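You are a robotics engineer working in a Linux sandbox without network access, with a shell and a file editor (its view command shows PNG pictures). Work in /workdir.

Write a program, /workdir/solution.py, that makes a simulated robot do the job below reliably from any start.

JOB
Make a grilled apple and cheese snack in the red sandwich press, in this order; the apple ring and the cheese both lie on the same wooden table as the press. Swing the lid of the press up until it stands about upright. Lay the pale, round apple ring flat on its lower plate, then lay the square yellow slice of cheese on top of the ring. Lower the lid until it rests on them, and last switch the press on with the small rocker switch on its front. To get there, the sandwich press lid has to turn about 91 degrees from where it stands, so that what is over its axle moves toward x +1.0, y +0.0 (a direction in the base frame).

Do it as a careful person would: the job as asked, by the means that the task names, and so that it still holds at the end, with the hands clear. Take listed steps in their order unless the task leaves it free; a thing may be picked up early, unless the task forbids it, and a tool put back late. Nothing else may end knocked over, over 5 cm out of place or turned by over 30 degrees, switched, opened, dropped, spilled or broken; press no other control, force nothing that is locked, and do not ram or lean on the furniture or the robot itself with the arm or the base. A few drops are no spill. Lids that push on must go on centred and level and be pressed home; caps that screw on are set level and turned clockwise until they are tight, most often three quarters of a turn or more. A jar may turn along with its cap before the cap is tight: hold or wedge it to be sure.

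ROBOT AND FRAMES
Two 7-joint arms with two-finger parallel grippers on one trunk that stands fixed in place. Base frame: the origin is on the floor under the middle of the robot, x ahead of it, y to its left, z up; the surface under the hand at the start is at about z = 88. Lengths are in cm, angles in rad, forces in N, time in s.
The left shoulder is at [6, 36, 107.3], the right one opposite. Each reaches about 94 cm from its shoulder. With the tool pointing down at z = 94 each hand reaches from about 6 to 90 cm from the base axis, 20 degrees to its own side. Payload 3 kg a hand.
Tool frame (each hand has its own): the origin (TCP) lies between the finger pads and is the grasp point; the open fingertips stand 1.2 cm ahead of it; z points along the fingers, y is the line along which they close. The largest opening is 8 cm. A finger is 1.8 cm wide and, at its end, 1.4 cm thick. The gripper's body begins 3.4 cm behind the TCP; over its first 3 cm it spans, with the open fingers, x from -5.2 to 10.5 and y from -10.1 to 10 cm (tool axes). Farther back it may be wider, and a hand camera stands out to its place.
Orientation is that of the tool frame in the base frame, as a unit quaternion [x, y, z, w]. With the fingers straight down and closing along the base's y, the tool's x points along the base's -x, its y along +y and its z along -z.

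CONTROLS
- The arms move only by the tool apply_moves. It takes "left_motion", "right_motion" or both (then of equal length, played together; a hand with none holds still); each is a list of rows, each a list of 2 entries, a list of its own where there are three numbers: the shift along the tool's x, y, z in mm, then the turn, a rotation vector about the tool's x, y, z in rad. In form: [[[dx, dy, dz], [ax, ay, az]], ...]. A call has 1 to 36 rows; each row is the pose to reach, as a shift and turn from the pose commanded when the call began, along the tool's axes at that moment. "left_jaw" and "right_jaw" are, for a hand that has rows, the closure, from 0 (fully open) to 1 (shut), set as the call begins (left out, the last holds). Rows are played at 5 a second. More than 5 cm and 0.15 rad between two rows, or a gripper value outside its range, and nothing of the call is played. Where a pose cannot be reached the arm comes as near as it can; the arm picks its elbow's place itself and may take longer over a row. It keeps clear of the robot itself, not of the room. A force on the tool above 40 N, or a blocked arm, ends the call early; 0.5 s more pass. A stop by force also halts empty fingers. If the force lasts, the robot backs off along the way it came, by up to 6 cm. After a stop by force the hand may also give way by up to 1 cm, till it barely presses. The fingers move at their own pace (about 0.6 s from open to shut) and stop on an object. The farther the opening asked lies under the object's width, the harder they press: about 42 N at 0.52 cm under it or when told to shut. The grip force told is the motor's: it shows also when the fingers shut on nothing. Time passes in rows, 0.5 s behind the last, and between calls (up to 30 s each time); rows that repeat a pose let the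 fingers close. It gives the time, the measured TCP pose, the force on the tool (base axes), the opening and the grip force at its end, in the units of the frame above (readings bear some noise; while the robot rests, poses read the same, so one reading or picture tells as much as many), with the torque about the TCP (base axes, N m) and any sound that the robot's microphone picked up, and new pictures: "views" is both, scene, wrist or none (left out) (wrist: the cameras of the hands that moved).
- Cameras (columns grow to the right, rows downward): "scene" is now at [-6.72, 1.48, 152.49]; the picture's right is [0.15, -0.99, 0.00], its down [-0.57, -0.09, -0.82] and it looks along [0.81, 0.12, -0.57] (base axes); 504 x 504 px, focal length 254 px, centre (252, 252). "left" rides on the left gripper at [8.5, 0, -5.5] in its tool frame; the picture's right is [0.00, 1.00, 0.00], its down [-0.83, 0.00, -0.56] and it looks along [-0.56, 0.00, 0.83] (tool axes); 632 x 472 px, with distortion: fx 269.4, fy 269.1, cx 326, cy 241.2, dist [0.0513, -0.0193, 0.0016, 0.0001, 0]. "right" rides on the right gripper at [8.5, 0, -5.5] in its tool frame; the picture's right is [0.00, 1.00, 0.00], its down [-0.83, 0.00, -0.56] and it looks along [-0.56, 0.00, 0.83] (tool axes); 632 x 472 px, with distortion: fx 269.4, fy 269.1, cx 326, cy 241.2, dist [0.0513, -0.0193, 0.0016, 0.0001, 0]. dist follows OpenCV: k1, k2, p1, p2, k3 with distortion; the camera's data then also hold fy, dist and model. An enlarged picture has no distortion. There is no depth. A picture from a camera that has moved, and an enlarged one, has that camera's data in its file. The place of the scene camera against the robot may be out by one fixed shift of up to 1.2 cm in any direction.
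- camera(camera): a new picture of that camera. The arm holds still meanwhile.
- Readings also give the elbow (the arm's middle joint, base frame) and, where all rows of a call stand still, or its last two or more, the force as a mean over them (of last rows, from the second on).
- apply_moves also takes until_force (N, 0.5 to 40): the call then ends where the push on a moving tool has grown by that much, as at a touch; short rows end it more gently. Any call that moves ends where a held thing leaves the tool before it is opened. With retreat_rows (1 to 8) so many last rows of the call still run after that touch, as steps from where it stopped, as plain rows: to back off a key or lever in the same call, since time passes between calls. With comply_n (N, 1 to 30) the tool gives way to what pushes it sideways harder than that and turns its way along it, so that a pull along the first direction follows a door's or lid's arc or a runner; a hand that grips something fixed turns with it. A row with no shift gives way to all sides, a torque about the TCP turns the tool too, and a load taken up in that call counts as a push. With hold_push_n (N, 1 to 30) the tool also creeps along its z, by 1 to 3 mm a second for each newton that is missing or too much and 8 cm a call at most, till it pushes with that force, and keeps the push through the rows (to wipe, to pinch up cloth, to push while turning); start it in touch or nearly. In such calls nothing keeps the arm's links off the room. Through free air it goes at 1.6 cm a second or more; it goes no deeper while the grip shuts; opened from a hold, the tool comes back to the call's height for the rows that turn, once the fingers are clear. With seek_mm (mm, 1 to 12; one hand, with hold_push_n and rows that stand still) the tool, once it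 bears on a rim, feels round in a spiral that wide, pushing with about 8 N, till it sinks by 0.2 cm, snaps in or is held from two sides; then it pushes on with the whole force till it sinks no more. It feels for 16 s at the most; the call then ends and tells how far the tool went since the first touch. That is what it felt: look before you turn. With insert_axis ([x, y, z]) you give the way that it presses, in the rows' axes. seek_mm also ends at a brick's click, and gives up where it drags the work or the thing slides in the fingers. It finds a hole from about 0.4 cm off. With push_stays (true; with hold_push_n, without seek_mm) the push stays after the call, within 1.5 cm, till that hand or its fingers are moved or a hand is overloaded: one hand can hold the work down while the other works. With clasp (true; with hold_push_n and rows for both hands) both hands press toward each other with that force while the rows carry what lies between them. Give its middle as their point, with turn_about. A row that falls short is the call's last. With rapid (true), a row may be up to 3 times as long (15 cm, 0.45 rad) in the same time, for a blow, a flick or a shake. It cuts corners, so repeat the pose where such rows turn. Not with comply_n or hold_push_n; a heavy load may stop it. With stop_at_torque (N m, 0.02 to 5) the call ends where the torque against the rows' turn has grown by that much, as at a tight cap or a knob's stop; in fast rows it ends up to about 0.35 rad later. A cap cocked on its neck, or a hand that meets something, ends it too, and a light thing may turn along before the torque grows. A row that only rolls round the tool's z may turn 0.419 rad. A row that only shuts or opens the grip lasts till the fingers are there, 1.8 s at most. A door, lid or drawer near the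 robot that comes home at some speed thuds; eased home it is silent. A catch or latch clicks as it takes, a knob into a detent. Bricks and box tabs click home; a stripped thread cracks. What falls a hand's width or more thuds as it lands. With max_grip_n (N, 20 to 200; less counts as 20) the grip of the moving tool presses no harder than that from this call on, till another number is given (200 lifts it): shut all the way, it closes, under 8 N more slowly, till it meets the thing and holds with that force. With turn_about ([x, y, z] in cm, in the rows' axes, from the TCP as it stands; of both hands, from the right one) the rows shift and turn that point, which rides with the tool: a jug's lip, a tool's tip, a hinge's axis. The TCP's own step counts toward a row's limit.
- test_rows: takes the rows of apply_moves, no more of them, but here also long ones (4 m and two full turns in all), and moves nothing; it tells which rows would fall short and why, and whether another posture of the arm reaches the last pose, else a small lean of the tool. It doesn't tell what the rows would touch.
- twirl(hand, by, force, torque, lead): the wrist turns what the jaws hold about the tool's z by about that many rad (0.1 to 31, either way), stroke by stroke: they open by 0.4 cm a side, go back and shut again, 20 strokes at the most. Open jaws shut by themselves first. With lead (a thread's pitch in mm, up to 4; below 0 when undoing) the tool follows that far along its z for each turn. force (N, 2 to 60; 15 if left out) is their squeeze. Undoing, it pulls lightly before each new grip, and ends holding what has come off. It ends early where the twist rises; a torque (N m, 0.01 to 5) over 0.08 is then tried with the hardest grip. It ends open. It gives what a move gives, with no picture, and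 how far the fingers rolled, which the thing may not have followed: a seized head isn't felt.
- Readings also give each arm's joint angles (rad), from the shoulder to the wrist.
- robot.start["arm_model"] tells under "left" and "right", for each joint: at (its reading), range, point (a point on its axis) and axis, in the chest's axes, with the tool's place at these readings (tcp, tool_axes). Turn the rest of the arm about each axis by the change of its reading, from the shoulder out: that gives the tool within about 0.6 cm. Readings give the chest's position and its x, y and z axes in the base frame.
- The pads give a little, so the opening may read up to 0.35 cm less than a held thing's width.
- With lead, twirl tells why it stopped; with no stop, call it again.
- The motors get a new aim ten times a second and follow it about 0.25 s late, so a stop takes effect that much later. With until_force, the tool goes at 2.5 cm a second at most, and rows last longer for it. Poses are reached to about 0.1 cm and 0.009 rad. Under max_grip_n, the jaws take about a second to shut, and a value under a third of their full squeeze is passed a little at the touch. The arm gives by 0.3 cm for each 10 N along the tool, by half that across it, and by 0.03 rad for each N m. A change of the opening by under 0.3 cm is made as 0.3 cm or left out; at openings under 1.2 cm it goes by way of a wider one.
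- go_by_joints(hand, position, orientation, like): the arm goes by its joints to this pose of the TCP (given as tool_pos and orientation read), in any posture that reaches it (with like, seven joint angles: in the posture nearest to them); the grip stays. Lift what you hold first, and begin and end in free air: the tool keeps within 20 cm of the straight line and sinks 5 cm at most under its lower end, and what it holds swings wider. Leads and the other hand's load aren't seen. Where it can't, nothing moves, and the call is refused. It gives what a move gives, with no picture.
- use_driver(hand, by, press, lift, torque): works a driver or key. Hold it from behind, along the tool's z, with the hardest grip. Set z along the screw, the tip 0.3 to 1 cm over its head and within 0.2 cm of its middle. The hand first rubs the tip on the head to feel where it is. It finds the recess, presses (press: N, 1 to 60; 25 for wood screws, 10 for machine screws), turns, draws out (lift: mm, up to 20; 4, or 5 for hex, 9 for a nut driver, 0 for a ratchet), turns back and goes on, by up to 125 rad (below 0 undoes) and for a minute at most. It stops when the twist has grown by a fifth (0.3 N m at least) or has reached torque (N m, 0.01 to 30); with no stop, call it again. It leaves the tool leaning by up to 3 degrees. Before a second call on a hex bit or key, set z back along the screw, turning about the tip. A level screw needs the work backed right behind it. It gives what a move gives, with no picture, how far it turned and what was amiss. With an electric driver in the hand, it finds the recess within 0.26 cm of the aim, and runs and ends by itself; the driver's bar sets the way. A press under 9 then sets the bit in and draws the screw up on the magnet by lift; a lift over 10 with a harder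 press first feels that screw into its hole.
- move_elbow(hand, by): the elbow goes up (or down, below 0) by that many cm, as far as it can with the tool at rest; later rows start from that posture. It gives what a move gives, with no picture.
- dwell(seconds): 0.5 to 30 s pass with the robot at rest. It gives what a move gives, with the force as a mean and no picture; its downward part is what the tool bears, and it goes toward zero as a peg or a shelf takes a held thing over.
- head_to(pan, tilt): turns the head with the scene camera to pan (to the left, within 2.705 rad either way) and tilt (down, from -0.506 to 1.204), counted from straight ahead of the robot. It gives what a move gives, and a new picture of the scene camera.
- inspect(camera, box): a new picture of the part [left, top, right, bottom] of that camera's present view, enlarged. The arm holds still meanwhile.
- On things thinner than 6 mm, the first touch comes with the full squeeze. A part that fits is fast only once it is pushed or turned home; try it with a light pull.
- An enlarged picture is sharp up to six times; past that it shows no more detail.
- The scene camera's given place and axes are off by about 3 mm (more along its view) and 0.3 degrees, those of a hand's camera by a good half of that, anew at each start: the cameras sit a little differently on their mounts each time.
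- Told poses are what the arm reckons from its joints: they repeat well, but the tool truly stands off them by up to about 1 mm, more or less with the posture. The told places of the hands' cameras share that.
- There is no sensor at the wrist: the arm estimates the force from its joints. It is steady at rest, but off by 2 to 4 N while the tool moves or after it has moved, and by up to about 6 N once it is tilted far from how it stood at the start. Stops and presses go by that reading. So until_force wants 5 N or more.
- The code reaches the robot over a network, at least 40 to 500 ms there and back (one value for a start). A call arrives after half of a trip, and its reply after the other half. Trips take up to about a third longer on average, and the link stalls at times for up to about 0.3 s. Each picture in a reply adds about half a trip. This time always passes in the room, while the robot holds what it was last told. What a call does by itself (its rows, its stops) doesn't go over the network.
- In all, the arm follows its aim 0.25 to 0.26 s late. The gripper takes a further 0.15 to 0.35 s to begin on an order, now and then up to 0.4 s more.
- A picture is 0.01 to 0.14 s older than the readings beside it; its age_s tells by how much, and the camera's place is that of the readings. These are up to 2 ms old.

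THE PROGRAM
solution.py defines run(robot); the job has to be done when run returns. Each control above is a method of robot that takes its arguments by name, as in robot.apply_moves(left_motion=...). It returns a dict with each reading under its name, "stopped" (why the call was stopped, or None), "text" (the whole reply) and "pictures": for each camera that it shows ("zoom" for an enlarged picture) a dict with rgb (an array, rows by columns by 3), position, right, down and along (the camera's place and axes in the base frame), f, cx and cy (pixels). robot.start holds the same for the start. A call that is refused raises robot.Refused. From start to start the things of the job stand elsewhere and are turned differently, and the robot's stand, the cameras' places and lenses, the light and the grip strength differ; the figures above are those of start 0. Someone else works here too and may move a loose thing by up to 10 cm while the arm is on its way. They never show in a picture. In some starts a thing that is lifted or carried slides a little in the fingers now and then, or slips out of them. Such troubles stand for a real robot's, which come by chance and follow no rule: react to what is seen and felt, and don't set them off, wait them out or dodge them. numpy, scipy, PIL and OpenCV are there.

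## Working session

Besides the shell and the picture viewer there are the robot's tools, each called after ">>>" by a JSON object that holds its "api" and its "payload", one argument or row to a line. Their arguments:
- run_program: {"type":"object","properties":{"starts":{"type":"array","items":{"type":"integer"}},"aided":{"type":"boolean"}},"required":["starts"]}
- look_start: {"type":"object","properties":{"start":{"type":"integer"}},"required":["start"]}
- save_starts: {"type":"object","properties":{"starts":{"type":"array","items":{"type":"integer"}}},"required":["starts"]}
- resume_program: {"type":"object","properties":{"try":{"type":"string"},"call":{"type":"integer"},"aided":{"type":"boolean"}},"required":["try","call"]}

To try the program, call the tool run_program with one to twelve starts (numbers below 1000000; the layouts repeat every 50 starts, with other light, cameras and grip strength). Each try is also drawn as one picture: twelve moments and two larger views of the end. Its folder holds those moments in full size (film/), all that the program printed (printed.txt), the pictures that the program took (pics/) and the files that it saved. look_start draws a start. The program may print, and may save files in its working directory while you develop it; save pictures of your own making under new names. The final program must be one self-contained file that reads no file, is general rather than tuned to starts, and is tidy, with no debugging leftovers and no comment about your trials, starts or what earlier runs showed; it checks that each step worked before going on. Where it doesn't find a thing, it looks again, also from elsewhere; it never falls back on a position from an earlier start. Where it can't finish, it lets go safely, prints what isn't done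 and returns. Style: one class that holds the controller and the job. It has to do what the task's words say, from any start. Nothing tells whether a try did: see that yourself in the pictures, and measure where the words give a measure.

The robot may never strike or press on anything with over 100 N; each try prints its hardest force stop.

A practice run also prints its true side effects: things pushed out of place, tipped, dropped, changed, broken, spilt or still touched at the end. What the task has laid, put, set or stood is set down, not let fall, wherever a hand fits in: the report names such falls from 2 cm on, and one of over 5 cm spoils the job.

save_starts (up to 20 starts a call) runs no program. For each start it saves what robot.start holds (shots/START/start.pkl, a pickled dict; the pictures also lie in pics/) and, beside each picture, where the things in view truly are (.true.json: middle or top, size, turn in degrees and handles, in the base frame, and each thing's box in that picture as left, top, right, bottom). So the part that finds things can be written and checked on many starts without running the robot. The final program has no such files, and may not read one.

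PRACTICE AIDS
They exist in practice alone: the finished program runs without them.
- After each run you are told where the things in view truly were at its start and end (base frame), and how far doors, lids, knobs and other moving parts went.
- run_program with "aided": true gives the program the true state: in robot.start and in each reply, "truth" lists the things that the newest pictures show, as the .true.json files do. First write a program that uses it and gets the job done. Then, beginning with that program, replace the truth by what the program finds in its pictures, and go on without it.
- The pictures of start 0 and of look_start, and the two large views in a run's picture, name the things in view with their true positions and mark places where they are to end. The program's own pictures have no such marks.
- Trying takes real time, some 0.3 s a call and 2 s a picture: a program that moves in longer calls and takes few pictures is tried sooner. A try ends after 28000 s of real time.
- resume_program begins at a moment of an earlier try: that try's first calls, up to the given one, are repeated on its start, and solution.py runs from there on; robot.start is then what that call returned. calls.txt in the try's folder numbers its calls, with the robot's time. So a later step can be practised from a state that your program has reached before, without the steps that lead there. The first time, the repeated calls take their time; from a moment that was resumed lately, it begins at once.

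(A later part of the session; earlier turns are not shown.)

View /workdir/v/s39.png

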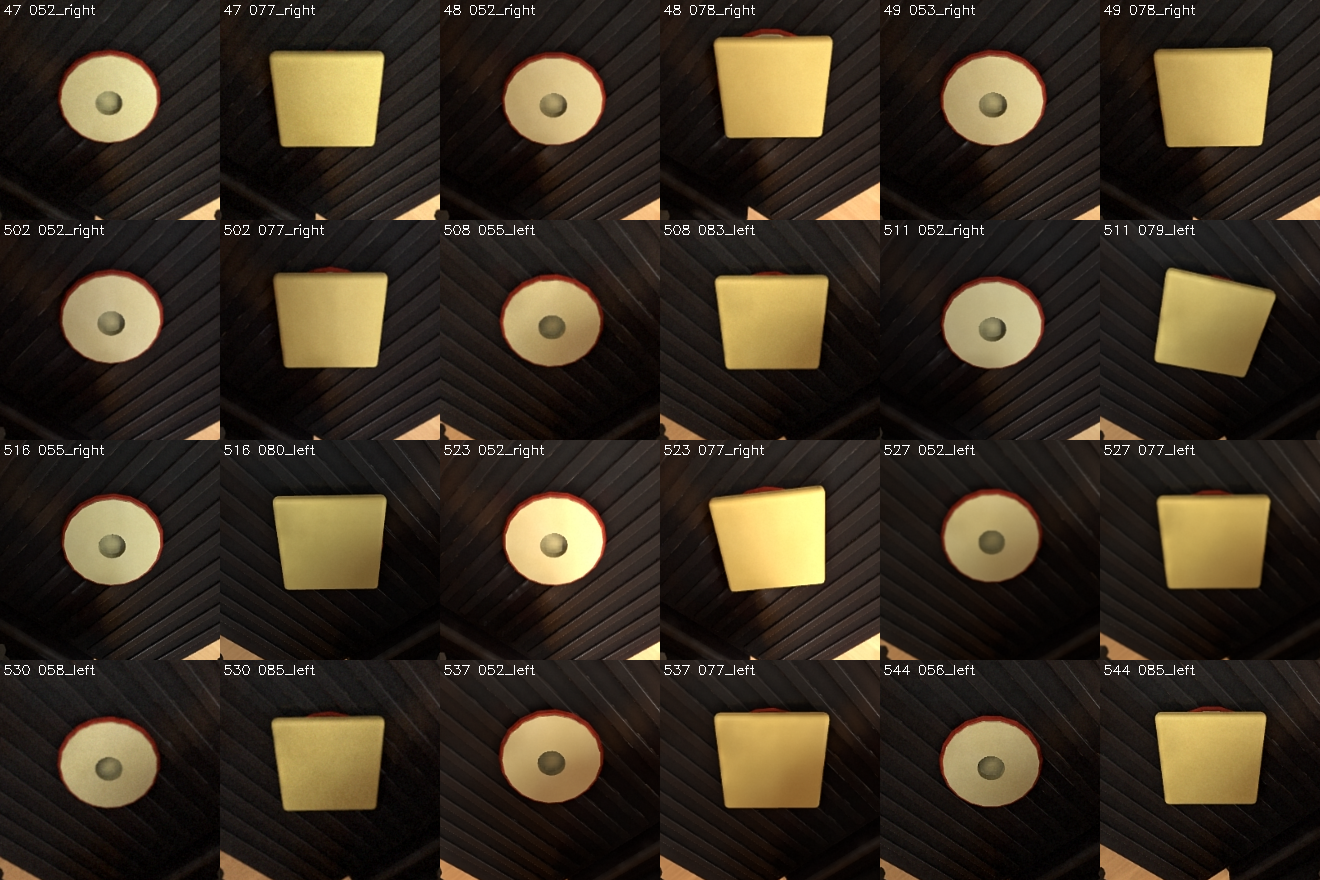

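>>> {"api": "run_program", "payload": {
  "starts": [1001,1053,1104,1155,1206,1257,1309,1360,1412,1463,1514,1565]
}}

```text
start 1001: the program ran to its end; ended at 326 s after 123 calls; force stops 0; side effects: none; picture: runs/040_start1001/film.png
truly, at the start (base frame, cm): sandwich press lid middle [60.3, 0.0, 97.3], turned to -0.0 degrees (shut 0.0, open 100.0); apple ring middle [25.2, -7.6, 88.3], turned 100.0 degrees; raclette cheese middle [38.4, -8.9, 88.4], turned -7.0 degrees; sandwich press switch middle [48.9, -11.0, 90.8], turned to -7.0 degrees (shut -7.0, open 7.0)
truly, at the end (base frame, cm): sandwich press lid middle [60.4, 0.0, 98.1], turned to 3.1 degrees (shut 0.0, open 100.0); sandwich press switch middle [48.9, -11.0, 90.7], turned to 7.0 degrees (shut -7.0, open 7.0); nut mill crank middle [56.6, -42.0, 102.5], turned to 0.0 degrees (shut 0.0, open 360.0); white egg middle [34.0, -23.0, 94.2], turned -91.0 degrees; white egg middle [27.0, -23.0, 94.2], turned -91.0 degrees; baking bowl middle [35.0, -42.0, 91.0], turned 144.0 degrees; chilled dough ball middle [35.6, 41.9, 89.6], turned -91.0 degrees; chilled dough ball middle [30.1, 41.9, 89.6], turned -91.0 degrees; wafer iron dial middle [49.8, 39.5, 92.2], turned to 0.0 degrees (shut 0.0, open 60.0); chilled dough ball middle [35.6, 47.7, 89.6], turned -91.0 degrees; chilled dough ball middle [30.1, 47.7, 89.6], turned -91.0 degrees; egg cup middle [34.0, -23.0, 90.2], turned -90.0 degrees; wafer iron lid middle [62.1, 44.0, 98.5], turned to -0.0 degrees (shut 0.0, open 100.0); egg cup middle [27.0, -23.0, 90.2], turned -90.0 degrees; dough tray middle [33.0, 48.0, 89.0], turned -90.0 degrees; chilled dough ball middle [35.6, 53.5, 89.6], turned -91.0 degrees
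truly, parts that move: sandwich press lid turns from 0 (shut) to 100 (open) degrees: -0 at the start, -0 to 100 on the way, 3.1 at the end; sandwich press switch turns from -7 (shut) to 7 (open) degrees: -7 at the start, -7 to 7 on the way, 7 at the end; wafer iron dial turns from 0 (shut) to 60 (open) degrees: 0 at the start, 0 to 0 on the way, 0 at the end; wafer iron lid turns from 0 (shut) to 100 (open) degrees: -0 at the start, -0 to -0 on the way, -0 at the end; nut mill crank turns from 0 (shut) to 360 (open) degrees: 0 at the start, 0 to 0 on the way, 0 at the end; top tin drawer slides from 0 (shut) to 410 (open) mm: 0 at the start, 0 to 0 on the way, 0 at the end; middle tin drawer slides from 0 (shut) to 410 (open) mm: 0 at the start, 0 to 0 on the way, 0 at the end
The snack is in the press and the press is on.

start 1053: the program ran to its end; ended at 215 s after 102 calls; force stops 0; side effects: none; picture: runs/040_start1053/film.png
truly, at the start (base frame, cm): sandwich press lid middle [65.3, -5.0, 97.3], turned to -0.0 degrees (shut 0.0, open 100.0); apple ring middle [48.6, -6.3, 88.3], turned 103.0 degrees; raclette cheese middle [29.5, -9.1, 88.4], turned -59.0 degrees; sandwich press switch middle [53.9, -16.0, 90.8], turned to -7.0 degrees (shut -7.0, open 7.0)
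truly, at the end (base frame, cm): sandwich press lid middle [65.4, -5.0, 98.1], turned to 3.2 degrees (shut 0.0, open 100.0); sandwich press switch middle [53.9, -16.0, 90.7], turned to 7.0 degrees (shut -7.0, open 7.0); white egg middle [32.0, -28.0, 94.2], turned -91.0 degrees; white egg middle [39.0, -28.0, 94.2], turned -91.0 degrees; chilled dough ball middle [35.1, 36.9, 89.6], turned -91.0 degrees; nut mill crank middle [61.6, -47.0, 102.5], turned to 0.0 degrees (shut 0.0, open 360.0); chilled dough ball middle [40.6, 36.9, 89.6], turned -91.0 degrees; chilled dough ball middle [35.1, 42.7, 89.6], turned -91.0 degrees; egg cup middle [32.0, -28.0, 90.2], turned -90.0 degrees; baking bowl middle [40.0, -47.0, 91.0], turned 144.0 degrees; chilled dough ball middle [40.6, 42.7, 89.6], turned -91.0 degrees; egg cup middle [39.0, -28.0, 90.2], turned -90.0 degrees; chilled dough ball middle [35.1, 48.5, 89.6], turned -91.0 degrees; dough tray middle [38.0, 43.0, 89.0], turned -90.0 degrees; chilled dough ball middle [40.6, 48.5, 89.6], turned -91.0 degrees; wafer iron dial middle [54.8, 34.5, 92.2], turned to 0.0 degrees (shut 0.0, open 60.0)
truly, parts that move: sandwich press lid turns from 0 (shut) to 100 (open) degrees: -0 at the start, -0 to 100 on the way, 3.2 at the end; sandwich press switch turns from -7 (shut) to 7 (open) degrees: -7 at the start, -7 to 7 on the way, 7 at the end; wafer iron dial turns from 0 (shut) to 60 (open) degrees: 0 at the start, 0 to 0 on the way, 0 at the end; nut mill crank turns from 0 (shut) to 360 (open) degrees: 0 at the start, 0 to 0 on the way, 0 at the end; top tin drawer slides from 0 (shut) to 410 (open) mm: 0 at the start, 0 to 0 on the way, 0 at the end; middle tin drawer slides from 0 (shut) to 410 (open) mm: 0 at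 the start, 0 to 0 on the way, 0 at the end
The snack is in the press and the press is on.

start 1104: the program ran to its end; ended at 653 s after 306 calls; force stops 0; side effects: none; picture: runs/040_start1104/film.png
truly, at the start (base frame, cm): sandwich press lid middle [60.3, 0.0, 97.3], turned to -0.0 degrees (shut 0.0, open 100.0); apple ring middle [23.7, 2.0, 88.3], turned -169.0 degrees; raclette cheese middle [40.7, -0.1, 88.4], turned -44.0 degrees; sandwich press switch middle [48.9, -11.0, 90.8], turned to -7.0 degrees (shut -7.0, open 7.0)
truly, at the end (base frame, cm): sandwich press lid middle [78.9, 0.0, 108.6], turned to 100.0 degrees (shut 0.0, open 100.0); apple ring middle [60.9, 0.1, 94.1], turned 116.0 degrees; second sandwich press plate top [60.9, 0.0, 93.8], turned -90.0 degrees; raclette cheese middle [46.8, -2.4, 88.4], turned -44.0 degrees; sandwich press switch middle [48.9, -11.0, 90.8], turned to -7.0 degrees (shut -7.0, open 7.0); nut mill crank middle [56.6, -42.0, 102.5], turned to 0.0 degrees (shut 0.0, open 360.0); white egg middle [34.0, -23.0, 94.2], turned -91.0 degrees; white egg middle [27.0, -23.0, 94.2], turned -91.0 degrees; baking bowl middle [35.0, -42.0, 91.0], turned 144.0 degrees; chilled dough ball middle [35.6, 41.9, 89.6], turned -91.0 degrees; chilled dough ball middle [30.1, 41.9, 89.6], turned -91.0 degrees; wafer iron dial middle [49.8, 39.5, 92.2], turned to 0.0 degrees (shut 0.0, open 60.0); chilled dough ball middle [35.6, 47.7, 89.6], turned -91.0 degrees; chilled dough ball middle [30.1, 47.7, 89.6], turned -91.0 degrees; egg cup middle [34.0, -23.0, 90.2], turned -90.0 degrees; wafer iron lid middle [62.1, 44.0, 98.5], turned to -0.0 degrees (shut 0.0, open 100.0)
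truly, parts that move: sandwich press lid turns from 0 (shut) to 100 (open) degrees: -0 at the start, -0 to 100 on the way, 100 at the end; sandwich press switch turns from -7 (shut) to 7 (open) degrees: -7 at the start, -7 to -7 on the way, -7 at the end; wafer iron dial turns from 0 (shut) to 60 (open) degrees: 0 at the start, 0 to 0 on the way, 0 at the end; wafer iron lid turns from 0 (shut) to 100 (open) degrees: -0 at the start, -0 to -0 on the way, -0 at the end; nut mill crank turns from 0 (shut) to 360 (open) degrees: 0 at the start, 0 to 0 on the way, 0 at the end; top tin drawer slides from 0 (shut) to 410 (open) mm: 0 at the start, 0 to 0 on the way, 0 at the end; middle tin drawer slides from 0 (shut) to 410 (open) mm: 0 at the start, 0 to 0 on the way, 0 at the end
Not done: lay the cheese on the ring; lower the lid; switch the press on.

start 1155: the program ran to its end; ended at 238 s after 109 calls; force stops 0; side effects: none; picture: runs/040_start1155/film.png
truly, at the start (base frame, cm): sandwich press lid middle [60.3, 0.0, 97.3], turned to -0.0 degrees (shut 0.0, open 100.0); apple ring middle [25.2, -11.6, 88.3], turned -56.0 degrees; raclette cheese middle [39.4, -6.4, 88.4], turned 92.0 degrees; sandwich press switch middle [48.9, -11.0, 90.8], turned to -7.0 degrees (shut -7.0, open 7.0)
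truly, at the end (base frame, cm): sandwich press lid middle [60.4, 0.0, 98.1], turned to 3.2 degrees (shut 0.0, open 100.0); sandwich press switch middle [48.9, -11.0, 90.7], turned to 7.0 degrees (shut -7.0, open 7.0); nut mill crank middle [56.6, -42.0, 102.5], turned to 0.0 degrees (shut 0.0, open 360.0); white egg middle [34.0, -23.0, 94.2], turned -91.0 degrees; white egg middle [27.0, -23.0, 94.2], turned -91.0 degrees; baking bowl middle [35.0, -42.0, 91.0], turned 144.0 degrees; chilled dough ball middle [35.6, 41.9, 89.6], turned -91.0 degrees; chilled dough ball middle [30.1, 41.9, 89.6], turned -91.0 degrees; wafer iron dial middle [49.8, 39.5, 92.2], turned to 0.0 degrees (shut 0.0, open 60.0); chilled dough ball middle [35.6, 47.7, 89.6], turned -91.0 degrees; chilled dough ball middle [30.1, 47.7, 89.6], turned -91.0 degrees; egg cup middle [34.0, -23.0, 90.2], turned -90.0 degrees; egg cup middle [27.0, -23.0, 90.2], turned -90.0 degrees; wafer iron lid middle [62.1, 44.0, 98.5], turned to -0.0 degrees (shut 0.0, open 100.0); dough tray middle [33.0, 48.0, 89.0], turned -90.0 degrees; chilled dough ball middle [35.6, 53.5, 89.6], turned -91.0 degrees
truly, parts that move: sandwich press lid turns from 0 (shut) to 100 (open) degrees: -0 at the start, -0 to 100 on the way, 3.2 at the end; sandwich press switch turns from -7 (shut) to 7 (open) degrees: -7 at the start, -7 to 7 on the way, 7 at the end; wafer iron dial turns from 0 (shut) to 60 (open) degrees: 0 at the start, 0 to 0 on the way, 0 at the end; wafer iron lid turns from 0 (shut) to 100 (open) degrees: -0 at the start, -0 to -0 on the way, -0 at the end; nut mill crank turns from 0 (shut) to 360 (open) degrees: 0 at the start, 0 to 0 on the way, 0 at the end; top tin drawer slides from 0 (shut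) to 410 (open) mm: 0 at the start, 0 to 0 on the way, 0 at the end; middle tin drawer slides from 0 (shut) to 410 (open) mm: 0 at the start, 0 to 0 on the way, 0 at the end
The snack is in the press and the press is on.

start 1206: the program ran to its end; ended at 266 s after 119 calls; force stops 0; side effects: none; picture: runs/040_start1206/film.png
truly, at the start (base frame, cm): sandwich press lid middle [70.3, 5.0, 97.3], turned to -0.0 degrees (shut 0.0, open 100.0); apple ring middle [35.6, -9.3, 88.3], turned 167.0 degrees; raclette cheese middle [54.0, -4.2, 88.4], turned 108.0 degrees; sandwich press switch middle [58.9, -6.0, 90.8], turned to -7.0 degrees (shut -7.0, open 7.0)
truly, at the end (base frame, cm): sandwich press lid middle [70.4, 5.0, 98.1], turned to 3.1 degrees (shut 0.0, open 100.0); sandwich press switch middle [58.9, -6.0, 90.7], turned to 7.0 degrees (shut -7.0, open 7.0); white egg middle [37.0, -18.0, 94.2], turned -91.0 degrees; baking bowl middle [45.0, -37.0, 91.0], turned 144.0 degrees; white egg middle [44.0, -18.0, 94.2], turned -91.0 degrees; chilled dough ball middle [40.1, 46.9, 89.6], turned -91.0 degrees; nut mill crank middle [66.6, -37.0, 102.5], turned to 0.0 degrees (shut 0.0, open 360.0); chilled dough ball middle [45.6, 46.9, 89.6], turned -91.0 degrees; wafer plate middle [42.0, 23.0, 89.2], turned -90.0 degrees; chilled dough ball middle [40.1, 52.7, 89.6], turned -91.0 degrees; egg cup middle [37.0, -18.0, 90.2], turned -90.0 degrees
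truly, parts that move: sandwich press lid turns from 0 (shut) to 100 (open) degrees: -0 at the start, -0 to 100 on the way, 3.1 at the end; sandwich press switch turns from -7 (shut) to 7 (open) degrees: -7 at the start, -7 to 7 on the way, 7 at the end; nut mill crank turns from 0 (shut) to 360 (open) degrees: 0 at the start, 0 to 0 on the way, 0 at the end; wafer iron dial turns from 0 (shut) to 60 (open) degrees: 0 at the start, 0 to 0 on the way, 0 at the end; top tin drawer slides from 0 (shut) to 410 (open) mm: 0 at the start, 0 to 0 on the way, 0 at the end; wafer iron lid turns from 0 (shut) to 100 (open) degrees: -0 at the start, -0 to -0 on the way, -0 at the end; middle tin drawer slides from 0 (shut) to 410 (open) mm: 0 at the start, 0 to 0 on the way, 0 at the end
The snack is in the press and the press is on.

start 1257: the program ran to its end; ended at 260 s after 103 calls; force stops 0; side effects: none; picture: runs/040_start1257/film.png
truly, at the start (base frame, cm): sandwich press lid middle [65.3, -5.0, 97.3], turned to -0.0 degrees (shut 0.0, open 100.0); apple ring middle [29.2, -18.7, 88.3], turned 20.0 degrees; raclette cheese middle [44.9, -7.3, 88.4], turned -144.0 degrees; sandwich press switch middle [53.9, -16.0, 90.8], turned to -7.0 degrees (shut -7.0, open 7.0)
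truly, at the end (base frame, cm): sandwich press lid middle [65.4, -5.0, 98.1], turned to 3.3 degrees (shut 0.0, open 100.0); sandwich press switch middle [53.9, -16.0, 90.7], turned to 7.0 degrees (shut -7.0, open 7.0); white egg middle [32.0, -28.0, 94.2], turned -91.0 degrees; white egg middle [39.0, -28.0, 94.2], turned -91.0 degrees; chilled dough ball middle [35.1, 36.9, 89.6], turned -91.0 degrees; nut mill crank middle [61.6, -47.0, 102.5], turned to 0.0 degrees (shut 0.0, open 360.0); chilled dough ball middle [40.6, 36.9, 89.6], turned -91.0 degrees; chilled dough ball middle [35.1, 42.7, 89.6], turned -91.0 degrees; chilled dough ball middle [40.6, 42.7, 89.6], turned -91.0 degrees; egg cup middle [32.0, -28.0, 90.2], turned -90.0 degrees; baking bowl middle [40.0, -47.0, 91.0], turned 144.0 degrees; egg cup middle [39.0, -28.0, 90.2], turned -90.0 degrees; chilled dough ball middle [35.1, 48.5, 89.6], turned -91.0 degrees; dough tray middle [38.0, 43.0, 89.0], turned -90.0 degrees; chilled dough ball middle [40.6, 48.5, 89.6], turned -91.0 degrees; wafer iron dial middle [54.8, 34.5, 92.2], turned to 0.0 degrees (shut 0.0, open 60.0)
truly, parts that move: sandwich press lid turns from 0 (shut) to 100 (open) degrees: -0 at the start, -0 to 100 on the way, 3.3 at the end; sandwich press switch turns from -7 (shut) to 7 (open) degrees: -7 at the start, -7 to 7 on the way, 7 at the end; wafer iron dial turns from 0 (shut) to 60 (open) degrees: 0 at the start, 0 to 0 on the way, 0 at the end; nut mill crank turns from 0 (shut) to 360 (open) degrees: 0 at the start, 0 to 0 on the way, 0 at the end; top tin drawer slides from 0 (shut) to 410 (open) mm: 0 at the start, 0 to 0 on the way, 0 at the end; middle tin drawer slides from 0 (shut) to 410 (open) mm: 0 at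 the start, 0 to 0 on the way, 0 at the end
The snack is in the press and the press is on.

start 1309: the program ran to its end; ended at 260 s after 102 calls; force stops 0; side effects: none; picture: runs/040_start1309/film.png
truly, at the start (base frame, cm): sandwich press lid middle [65.3, -5.0, 97.3], turned to -0.0 degrees (shut 0.0, open 100.0); apple ring middle [47.1, -25.5, 88.3], turned -167.0 degrees; raclette cheese middle [48.5, -6.8, 88.4], turned 61.0 degrees; sandwich press switch middle [53.9, -16.0, 90.8], turned to -7.0 degrees (shut -7.0, open 7.0)
truly, at the end (base frame, cm): sandwich press lid middle [65.4, -5.0, 98.0], turned to 3.0 degrees (shut 0.0, open 100.0); sandwich press switch middle [53.9, -16.0, 90.7], turned to 7.0 degrees (shut -7.0, open 7.0); white egg middle [32.0, -28.0, 94.2], turned -91.0 degrees; white egg middle [39.0, -28.0, 94.2], turned -91.0 degrees; chilled dough ball middle [35.1, 36.9, 89.6], turned -91.0 degrees; nut mill crank middle [61.6, -47.0, 102.5], turned to 0.0 degrees (shut 0.0, open 360.0); chilled dough ball middle [35.1, 42.7, 89.6], turned -91.0 degrees; chilled dough ball middle [40.6, 36.9, 89.6], turned -91.0 degrees; egg cup middle [32.0, -28.0, 90.2], turned -90.0 degrees; chilled dough ball middle [40.6, 42.7, 89.6], turned -91.0 degrees; baking bowl middle [40.0, -47.0, 91.0], turned 144.0 degrees; egg cup middle [39.0, -28.0, 90.2], turned -90.0 degrees; chilled dough ball middle [35.1, 48.5, 89.6], turned -91.0 degrees; dough tray middle [38.0, 43.0, 89.0], turned -90.0 degrees; chilled dough ball middle [40.6, 48.5, 89.6], turned -91.0 degrees; wafer iron dial middle [54.8, 34.5, 92.2], turned to 0.0 degrees (shut 0.0, open 60.0)
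truly, parts that move: sandwich press lid turns from 0 (shut) to 100 (open) degrees: -0 at the start, -0 to 100 on the way, 3 at the end; sandwich press switch turns from -7 (shut) to 7 (open) degrees: -7 at the start, -7 to 7 on the way, 7 at the end; wafer iron dial turns from 0 (shut) to 60 (open) degrees: 0 at the start, 0 to 0 on the way, 0 at the end; nut mill crank turns from 0 (shut) to 360 (open) degrees: 0 at the start, 0 to 0 on the way, 0 at the end; top tin drawer slides from 0 (shut) to 410 (open) mm: 0 at the start, 0 to 0 on the way, 0 at the end; middle tin drawer slides from 0 (shut) to 410 (open) mm: 0 at the start, 0 to 0 on the way, 0 at the end
The snack is in the press and the press is on.

start 1360: the program ran to its end; ended at 242 s after 104 calls; force stops 0; side effects: none; picture: runs/040_start1360/film.png
truly, at the start (base frame, cm): sandwich press lid middle [65.3, 0.0, 97.3], turned to -0.0 degrees (shut 0.0, open 100.0); apple ring middle [29.2, -1.6, 88.3], turned -106.0 degrees; raclette cheese middle [47.9, -6.3, 88.4], turned -168.0 degrees; sandwich press switch middle [53.9, -11.0, 90.8], turned to -7.0 degrees (shut -7.0, open 7.0)
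truly, at the end (base frame, cm): sandwich press lid middle [65.4, 0.0, 98.1], turned to 3.3 degrees (shut 0.0, open 100.0); sandwich press switch middle [53.9, -11.0, 90.7], turned to 7.0 degrees (shut -7.0, open 7.0); white egg middle [32.0, -23.0, 94.2], turned -91.0 degrees; white egg middle [39.0, -23.0, 94.2], turned -91.0 degrees; nut mill crank middle [61.6, -42.0, 102.5], turned to 0.0 degrees (shut 0.0, open 360.0); baking bowl middle [40.0, -42.0, 91.0], turned 144.0 degrees; chilled dough ball middle [35.1, 41.9, 89.6], turned -91.0 degrees; chilled dough ball middle [40.6, 41.9, 89.6], turned -91.0 degrees; chilled dough ball middle [35.1, 47.7, 89.6], turned -91.0 degrees; egg cup middle [32.0, -23.0, 90.2], turned -90.0 degrees; chilled dough ball middle [40.6, 47.7, 89.6], turned -91.0 degrees; egg cup middle [39.0, -23.0, 90.2], turned -90.0 degrees; wafer iron dial middle [54.8, 39.5, 92.2], turned to 0.0 degrees (shut 0.0, open 60.0); dough tray middle [38.0, 48.0, 89.0], turned -90.0 degrees; chilled dough ball middle [35.1, 53.5, 89.6], turned -91.0 degrees; chilled dough ball middle [40.6, 53.5, 89.6], turned -91.0 degrees
truly, parts that move: sandwich press lid turns from 0 (shut) to 100 (open) degrees: -0 at the start, -0 to 100 on the way, 3.3 at the end; sandwich press switch turns from -7 (shut) to 7 (open) degrees: -7 at the start, -7 to 7 on the way, 7 at the end; wafer iron dial turns from 0 (shut) to 60 (open) degrees: 0 at the start, 0 to 0 on the way, 0 at the end; nut mill crank turns from 0 (shut) to 360 (open) degrees: 0 at the start, 0 to 0 on the way, 0 at the end; top tin drawer slides from 0 (shut) to 410 (open) mm: 0 at the start, 0 to 0 on the way, 0 at the end; middle tin drawer slides from 0 (shut) to 410 (open) mm: 0 at the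 start, 0 to 0 on the way, 0 at the end
The snack is in the press and the press is on.

start 1412: the program ran to its end; ended at 227 s after 105 calls; force stops 0; side effects: none; picture: runs/040_start1412/film.png
truly, at the start (base frame, cm): sandwich press lid middle [70.3, 5.0, 97.3], turned to -0.0 degrees (shut 0.0, open 100.0); apple ring middle [34.6, -8.5, 88.3], turned 44.0 degrees; raclette cheese middle [51.4, -1.4, 88.4], turned -65.0 degrees; sandwich press switch middle [58.9, -6.0, 90.8], turned to -7.0 degrees (shut -7.0, open 7.0)
truly, at the end (base frame, cm): sandwich press lid middle [70.4, 5.0, 98.1], turned to 3.1 degrees (shut 0.0, open 100.0); sandwich press switch middle [58.9, -6.0, 90.7], turned to 7.0 degrees (shut -7.0, open 7.0); white egg middle [37.0, -18.0, 94.2], turned -91.0 degrees; baking bowl middle [45.0, -37.0, 91.0], turned 144.0 degrees; white egg middle [44.0, -18.0, 94.2], turned -91.0 degrees; chilled dough ball middle [40.1, 46.9, 89.6], turned -91.0 degrees; nut mill crank middle [66.6, -37.0, 102.5], turned to 0.0 degrees (shut 0.0, open 360.0); chilled dough ball middle [45.6, 46.9, 89.6], turned -91.0 degrees; wafer plate middle [42.0, 23.0, 89.2], turned -90.0 degrees; chilled dough ball middle [40.1, 52.7, 89.6], turned -91.0 degrees; egg cup middle [37.0, -18.0, 90.2], turned -90.0 degrees
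truly, parts that move: sandwich press lid turns from 0 (shut) to 100 (open) degrees: -0 at the start, -0 to 100 on the way, 3.1 at the end; sandwich press switch turns from -7 (shut) to 7 (open) degrees: -7 at the start, -7 to 7 on the way, 7 at the end; nut mill crank turns from 0 (shut) to 360 (open) degrees: 0 at the start, 0 to 0 on the way, 0 at the end; wafer iron dial turns from 0 (shut) to 60 (open) degrees: 0 at the start, 0 to 0 on the way, 0 at the end; top tin drawer slides from 0 (shut) to 410 (open) mm: 0 at the start, 0 to 0 on the way, 0 at the end; wafer iron lid turns from 0 (shut) to 100 (open) degrees: -0 at the start, -0 to -0 on the way, -0 at the end; middle tin drawer slides from 0 (shut) to 410 (open) mm: 0 at the start, 0 to 0 on the way, 0 at the end
The snack is in the press and the press is on.

start 1463: the program ran to its end; ended at 224 s after 103 calls; force stops 0; side effects: none; picture: runs/040_start1463/film.png
truly, at the start (base frame, cm): sandwich press lid middle [60.3, 0.0, 97.3], turned to -0.0 degrees (shut 0.0, open 100.0); apple ring middle [27.6, -1.7, 88.3], turned -134.0 degrees; raclette cheese middle [40.6, 2.3, 88.4], turned -111.0 degrees; sandwich press switch middle [48.9, -11.0, 90.8], turned to -7.0 degrees (shut -7.0, open 7.0)
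truly, at the end (base frame, cm): sandwich press lid middle [60.4, 0.0, 98.1], turned to 3.2 degrees (shut 0.0, open 100.0); sandwich press switch middle [48.9, -11.0, 90.7], turned to 7.0 degrees (shut -7.0, open 7.0); nut mill crank middle [56.6, -42.0, 102.5], turned to 0.0 degrees (shut 0.0, open 360.0); white egg middle [34.0, -23.0, 94.2], turned -91.0 degrees; white egg middle [27.0, -23.0, 94.2], turned -91.0 degrees; baking bowl middle [35.0, -42.0, 91.0], turned 144.0 degrees; chilled dough ball middle [35.6, 41.9, 89.6], turned -91.0 degrees; chilled dough ball middle [30.1, 41.9, 89.6], turned -91.0 degrees; wafer iron dial middle [49.8, 39.5, 92.2], turned to 0.0 degrees (shut 0.0, open 60.0); chilled dough ball middle [35.6, 47.7, 89.6], turned -91.0 degrees; chilled dough ball middle [30.1, 47.7, 89.6], turned -91.0 degrees; egg cup middle [34.0, -23.0, 90.2], turned -90.0 degrees; wafer iron lid middle [62.1, 44.0, 98.5], turned to -0.0 degrees (shut 0.0, open 100.0); egg cup middle [27.0, -23.0, 90.2], turned -90.0 degrees; dough tray middle [33.0, 48.0, 89.0], turned -90.0 degrees; chilled dough ball middle [35.6, 53.5, 89.6], turned -91.0 degrees
truly, parts that move: sandwich press lid turns from 0 (shut) to 100 (open) degrees: -0 at the start, -0 to 100 on the way, 3.2 at the end; sandwich press switch turns from -7 (shut) to 7 (open) degrees: -7 at the start, -7 to 7 on the way, 7 at the end; wafer iron dial turns from 0 (shut) to 60 (open) degrees: 0 at the start, 0 to 0 on the way, 0 at the end; wafer iron lid turns from 0 (shut) to 100 (open) degrees: -0 at the start, -0 to -0 on the way, -0 at the end; nut mill crank turns from 0 (shut) to 360 (open) degrees: 0 at the start, 0 to 0 on the way, 0 at the end; top tin drawer slides from 0 (shut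) to 410 (open) mm: 0 at the start, 0 to 0 on the way, 0 at the end; middle tin drawer slides from 0 (shut) to 410 (open) mm: 0 at the start, 0 to 0 on the way, 0 at the end
The snack is in the press and the press is on.

start 1514: the program ran to its end; ended at 219 s after 103 calls; force stops 0; side effects: none; picture: runs/040_start1514/film.png
truly, at the start (base frame, cm): sandwich press lid middle [65.3, 0.0, 97.3], turned to -0.0 degrees (shut 0.0, open 100.0); apple ring middle [34.4, 2.3, 88.3], turned 36.0 degrees; raclette cheese middle [46.7, -5.3, 88.4], turned -156.0 degrees; sandwich press switch middle [53.9, -11.0, 90.8], turned to -7.0 degrees (shut -7.0, open 7.0)
truly, at the end (base frame, cm): sandwich press lid middle [65.4, 0.0, 98.1], turned to 3.1 degrees (shut 0.0, open 100.0); sandwich press switch middle [53.9, -11.0, 90.7], turned to 7.0 degrees (shut -7.0, open 7.0); white egg middle [32.0, -23.0, 94.2], turned -91.0 degrees; white egg middle [39.0, -23.0, 94.2], turned -91.0 degrees; nut mill crank middle [61.6, -42.0, 102.5], turned to 0.0 degrees (shut 0.0, open 360.0); baking bowl middle [40.0, -42.0, 91.0], turned 144.0 degrees; chilled dough ball middle [35.1, 41.9, 89.6], turned -91.0 degrees; chilled dough ball middle [40.6, 41.9, 89.6], turned -91.0 degrees; chilled dough ball middle [35.1, 47.7, 89.6], turned -91.0 degrees; chilled dough ball middle [40.6, 47.7, 89.6], turned -91.0 degrees; egg cup middle [32.0, -23.0, 90.2], turned -90.0 degrees; egg cup middle [39.0, -23.0, 90.2], turned -90.0 degrees; wafer iron dial middle [54.8, 39.5, 92.2], turned to 0.0 degrees (shut 0.0, open 60.0); dough tray middle [38.0, 48.0, 89.0], turned -90.0 degrees; chilled dough ball middle [35.1, 53.5, 89.6], turned -91.0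 degrees; chilled dough ball middle [40.6, 53.5, 89.6], turned -91.0 degrees
truly, parts that move: sandwich press lid turns from 0 (shut) to 100 (open) degrees: -0 at the start, -0 to 100 on the way, 3.1 at the end; sandwich press switch turns from -7 (shut) to 7 (open) degrees: -7 at the start, -7 to 7 on the way, 7 at the end; wafer iron dial turns from 0 (shut) to 60 (open) degrees: 0 at the start, 0 to 0 on the way, 0 at the end; nut mill crank turns from 0 (shut) to 360 (open) degrees: 0 at the start, 0 to 0 on the way, 0 at the end; top tin drawer slides from 0 (shut) to 410 (open) mm: 0 at the start, 0 to 0 on the way, 0 at the end; middle tin drawer slides from 0 (shut) to 410 (open) mm: 0 at the start, 0 to 0 on the way, 0 at the end
The snack is in the press and the press is on.

start 1565: the program ran to its end; ended at 226 s after 101 calls; force stops 0; side effects: none; picture: runs/040_start1565/film.png
truly, at the start (base frame, cm): sandwich press lid middle [60.3, -5.0, 97.3], turned to -0.0 degrees (shut 0.0, open 100.0); apple ring middle [27.8, -18.2, 88.3], turned 132.0 degrees; raclette cheese middle [43.0, -5.0, 88.4], turned 153.0 degrees; sandwich press switch middle [48.9, -16.0, 90.8], turned to -7.0 degrees (shut -7.0, open 7.0)
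truly, at the end (base frame, cm): sandwich press lid middle [60.4, -5.0, 98.1], turned to 3.2 degrees (shut 0.0, open 100.0); sandwich press switch middle [48.9, -16.0, 90.7], turned to 7.0 degrees (shut -7.0, open 7.0); white egg middle [34.0, -28.0, 94.2], turned -91.0 degrees; nut mill crank middle [56.6, -47.0, 102.5], turned to 0.0 degrees (shut 0.0, open 360.0); white egg middle [27.0, -28.0, 94.2], turned -91.0 degrees; chilled dough ball middle [35.6, 36.9, 89.6], turned -91.0 degrees; chilled dough ball middle [30.1, 36.9, 89.6], turned -91.0 degrees; chilled dough ball middle [35.6, 42.7, 89.6], turned -91.0 degrees; wafer iron dial middle [49.8, 34.5, 92.2], turned to 0.0 degrees (shut 0.0, open 60.0); baking bowl middle [35.0, -47.0, 91.0], turned 144.0 degrees; chilled dough ball middle [30.1, 42.7, 89.6], turned -91.0 degrees; egg cup middle [34.0, -28.0, 90.2], turned -90.0 degrees; egg cup middle [27.0, -28.0, 90.2], turned -90.0 degrees; dough tray middle [33.0, 43.0, 89.0], turned -90.0 degrees; chilled dough ball middle [35.6, 48.5, 89.6], turned -91.0 degrees; wafer iron lid middle [62.1, 39.0, 98.5], turned to -0.0 degrees (shut 0.0, open 100.0)
truly, parts that move: sandwich press lid turns from 0 (shut) to 100 (open) degrees: -0 at the start, -0 to 100 on the way, 3.2 at the end; sandwich press switch turns from -7 (shut) to 7 (open) degrees: -7 at the start, -7 to 7 on the way, 7 at the end; wafer iron dial turns from 0 (shut) to 60 (open) degrees: 0 at the start, 0 to 0 on the way, 0 at the end; wafer iron lid turns from 0 (shut) to 100 (open) degrees: -0 at the start, -0 to -0 on the way, -0 at the end; nut mill crank turns from 0 (shut) to 360 (open) degrees: 0 at the start, 0 to 0 on the way, 0 at the end; top tin drawer slides from 0 (shut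) to 410 (open) mm: 0 at the start, 0 to 0 on the way, 0 at the end; middle tin drawer slides from 0 (shut) to 410 (open) mm: 0 at the start, 0 to 0 on the way, 0 at the end
The snack is in the press and the press is on.
```

```bash
cd /workdir && cmp main.py solution.py && sed -n 40,120p runs/040_start1104/calls.txt | cut -c1-150; ls runs/040_start1104/pics/*.png | sed 's/.*\///' | tr '\n' ' '
```

```text
40 79.9 s apply_moves
41 81.9 s apply_moves
42 81.9 s camera
43 86.0 s apply_moves
44 87.4 s go_by_joints
45 87.5 s camera
46 87.5 s camera
47 87.6 s camera
48 92.5 s apply_moves
49 97.3 s apply_moves
50 97.3 s camera
51 98.8 s apply_moves
52 100.2 s apply_moves
53 102.5 s apply_moves
54 107.0 s apply_moves
55 109.8 s apply_moves
56 113.0 s apply_moves
57 114.5 s apply_moves
58 118.6 s apply_moves
59 119.3 s go_by_joints
60 119.4 s camera
61 119.5 s camera
62 119.5 s camera
63 123.9 s apply_moves
64 125.3 s go_by_joints
65 129.2 s apply_moves
66 130.3 s apply_moves
67 131.5 s apply_moves
68 131.6 s camera
69 133.5 s apply_moves
70 133.6 s camera
71 137.2 s apply_moves
72 137.9 s go_by_joints
73 140.9 s apply_moves
74 142.3 s go_by_joints
75 148.4 s apply_moves
76 149.8 s go_by_joints
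77 153.5 s apply_moves
78 154.7 s apply_moves
79 155.8 s apply_moves
80 155.9 s camera
81 157.9 s apply_moves
82 157.9 s camera
83 161.6 s apply_moves
84 162.5 s go_by_joints
85 165.4 s apply_moves
86 166.9 s go_by_joints
87 173.3 s apply_moves
88 174.7 s go_by_joints
89 178.4 s apply_moves
90 179.6 s apply_moves
91 180.7 s apply_moves
92 180.8 s camera
93 182.9 s apply_moves
94 183.0 s camera
95 186.6 s apply_moves
96 187.5 s go_by_joints
97 190.5 s apply_moves
98 191.9 s go_by_joints
99 198.4 s apply_moves
100 203.2 s apply_moves
101 203.2 s camera
102 204.9 s apply_moves
103 206.5 s apply_moves
104 208.8 s apply_moves
105 213.3 s apply_moves
106 216.0 s apply_moves
107 219.7 s apply_moves
108 221.2 s apply_moves
109 225.2 s apply_moves
110 226.0 s go_by_joints
111 226.1 s camera
112 226.1 s camera
113 226.2 s camera
114 230.1 s apply_moves
115 231.5 s go_by_joints
116 235.4 s apply_moves
117 236.6 s apply_moves
118 237.7 s apply_moves
119 237.8 s camera
120 239.7 s apply_moves
000_left.png 000_right.png 000_scene.png 001_left.png 002_right.png 003_scene.png 009_left.png 010_right.png 011_scene.png 015_left.png 028_left.png 029_right.png 030_scene.png 031_left.png 032_right.png 033_scene.png 037_left.png 041_left.png 052_left.png 056_left.png 057_right.png 058_scene.png 062_left.png 075_left.png 076_right.png 077_scene.png 084_left.png 086_left.png 098_left.png 101_left.png 113_left.png 115_left.png 124_left.png 135_left.png 136_right.png 137_scene.png 143_left.png 146_left.png 157_left.png 159_left.png 168_left.png 179_left.png 180_right.png 181_scene.png 184_left.png 195_left.png 196_right.png 197_scene.png 200_left.png 211_left.png 212_right.png 213_scene.png 219_left.png 221_left.png 232_left.png 234_left.png 242_left.png 253_left.png 254_right.png 255_scene.png 258_left.png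 269_left.png 270_right.png 271_scene.png 276_left.png 289_left.png 290_right.png 291_scene.png 297_left.png 299_left.png 310_left.png 312_left.png 320_left.png 330_left.png 331_right.png 332_scene.png 335_left.png 
```

```bash
cd /workdir && cat dbg.py; cat mont.py | head -40
```

```text
# ---- development logging only
import pickle, time
_out=[]
def _p(*a): _out.append(' '.join(map(str,a)))
class _Proxy:
    def __init__(s,r): s.r=r; s.start=r.start; s.Refused=r.Refused; s.n=0; s.T={}; s.log=[]; s.note(r.start)
    def note(s,o):
        for t in o.get('truth') or []: s.T[t['name']]=t
    def __getattr__(s,k):
        def f(**kw):
            try: o=getattr(s.r,k)(**kw)
            except s.Refused as e: _p('STOP refused',k,e); raise
            s.n+=1; s.note(o)
            if k=='apply_moves':
                for h in SIDE:
                    if h+'_motion' in kw:
                        _p(f"#{s.n} t={o['time']:.0f} {h[0]} n={len(kw[h+'_motion'])} {o[h+'_tool_pos']} F{o[h+'_contact_force']} w={o[h+'_grip_width']} g={o[h+'_grip_force']} q={np.round(o[h+'_joint angles'],1).tolist()} e={np.round(o[h+'_elbow']).astype(int).tolist()}",
                              'STOP '+str(o['stopped']) if o['stopped'] else '', ' '.join(l for l in o['text'].split('\n') if 'sound' in l or 'heard' in l or 'short' in l or 'lean' in l or 'touch' in l))
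            if k=='go_by_joints': _p(f"#{s.n} t={o['time']:.0f} reset {kw['hand'][0]} {np.round(o[kw['hand']+'_joint angles'],1).tolist()}", 'STOP '+str(o['stopped']) if o['stopped'] else '',' '.join(l for l in o['text'].split('\n') if 'lean' in l))
            return o
        return f
def _wrap(name,show):
    g=getattr(Cook,name)
    def f(self,*a,**k):
        t=time.process_time(); o=g(self,*a,**k); m=show(self,o,*a,**k)
        if m: _p('   >',name,m,'(%.1fs)'%(time.process_time()-t))
        return o
    setattr(Cook,name,f)
_r=lambda x:np.round(np.array(x,float),2).tolist()
def _fit(c,o,pics,*a,**k):
    l=c.robot.T.get('sandwich press lid'); tr=[*l['pivot'][:2],np.degrees(np.arctan2(-l['axis'][0],l['axis'][1])),l['now']] if l else None
    c.robot.log.append(('fit',[p.get('n') for p in pics],tr))
    return f"{o} {[p['camera'][0] for p in pics]} {_r(c.press) if c.press is not None else None} err {_r(c.press-tr) if tr and c.press is not None else None} q {_r(getattr(c,'quality',0))}"
def _yaw(o): return np.degrees(np.arctan2(o[1][1,0],o[1][0,0]))
def _mid(o,name): return o[0]+o[1][:,2]*FOOD[name][0]/2
def _true(c,name): return c.robot.T.get('apple ring' if name=='apple ring' else 'raclette cheese')
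def _spot(c,o,pic,name,centre,radius):
    t=_true(c,name)
    c.robot.log.append(('spot',pic.get('n'),name,centre,radius,t,dict(c.wood)))
    if o is None: return None if radius<=12 else f"{name} {pic['camera']} r{radius} NONE true {t and t['centre']}"
    return f"{name} {pic['camera']} r{radius} {_r(o[0])}"+(f" err {_r(_mid(o,name)-t['centre'])} dyaw {(_yaw(o)-t['yaw']+45)%90-45:.0f}" if t else '')
def _trace(c,o,pic,name,pose):
    t=_true(c,name)
    c.robot.log.append(('trace',pic.get('n'),name,pose,t))
    s=f"{name} {pic['camera']} "+(f"{_r(o[0])} moved {_r((o[0]-pose[0])[:2])} yaw {_yaw(o):.0f}" if o else f"NONE at {_r(pose[0])}")
    if t: s+=f" err {_r(_mid(o or pose,name)-t['centre'])} tyaw {t['yaw']}"
    return s
def _piece(c,o,pics,name,centre):
    t=_true(c,name)
    c.robot.log.append(('piece',[p.get('n') for p in pics],name,centre,t,dict(c.wood)))
    return f"{name} share {_r(getattr(c,'share',0))} "+(f"{_r(_mid(o,name))} normal {_r(o[1][:,2])}" if o else "NONE")+f" true {t and t['centre']}"
_wrap('fit_piece',_piece)
def _look(c,o,cam): o['n']=c.robot.n
_wrap('fit_press',_fit); _wrap('spot',_spot); _wrap('look',_look); _wrap('trace',_trace)
_wrap('choose_grasp',lambda c,o,*a:f"{_r(o[:3])} room {o[3]:.2f} n={len(a[-1])}")
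_wrap('choose_slide',lambda c,o,*a:f"{_r(o[0])} {o[1]}")
_wrap('slide_clear',lambda c,o,*a:"done")
_wrap('lamp_lit',lambda c,o,*a:f"{o} true {c.robot.T.get('sandwich press switch',{}).get('now')}")
def run(robot):
    p=_Proxy(robot)
    try: Cook(p).cook()
    finally: pickle.dump(p.log,open('log.pkl','wb')); open('log.txt','w').write('\n'.join(_out)+'\n')
import sys,cv2,numpy as np
def mont(ims,cols,out):
    h=max(i.shape[0] for i in ims);w=max(i.shape[1] for i in ims)
    rows=(len(ims)+cols-1)//cols
    M=np.zeros((rows*h,cols*w,3),np.uint8)
    for k,i in enumerate(ims):
        M[(k//cols)*h:(k//cols)*h+i.shape[0],(k%cols)*w:(k%cols)*w+i.shape[1]]=i
    cv2.imwrite(out,M)
if __name__=='__main__':
    out=sys.argv[1];cols=int(sys.argv[2])
    ims=[]
    for f in sys.argv[3:]:
        im=cv2.imread(f); cv2.putText(im,'/'.join(f.split('/')[-3:]),(3,12),0,0.45,(0,255,0),1); ims.append(im)
    mont(ims,cols,out)
```

```bash
cd /workdir && P=runs/040_start1104/pics; python mont.py v/f40.png 2 $P/056_left.png $P/062_left.png $P/075_left.png $P/076_right.png $P/084_left.png $P/124_left.png
```

```text
(no output)
```

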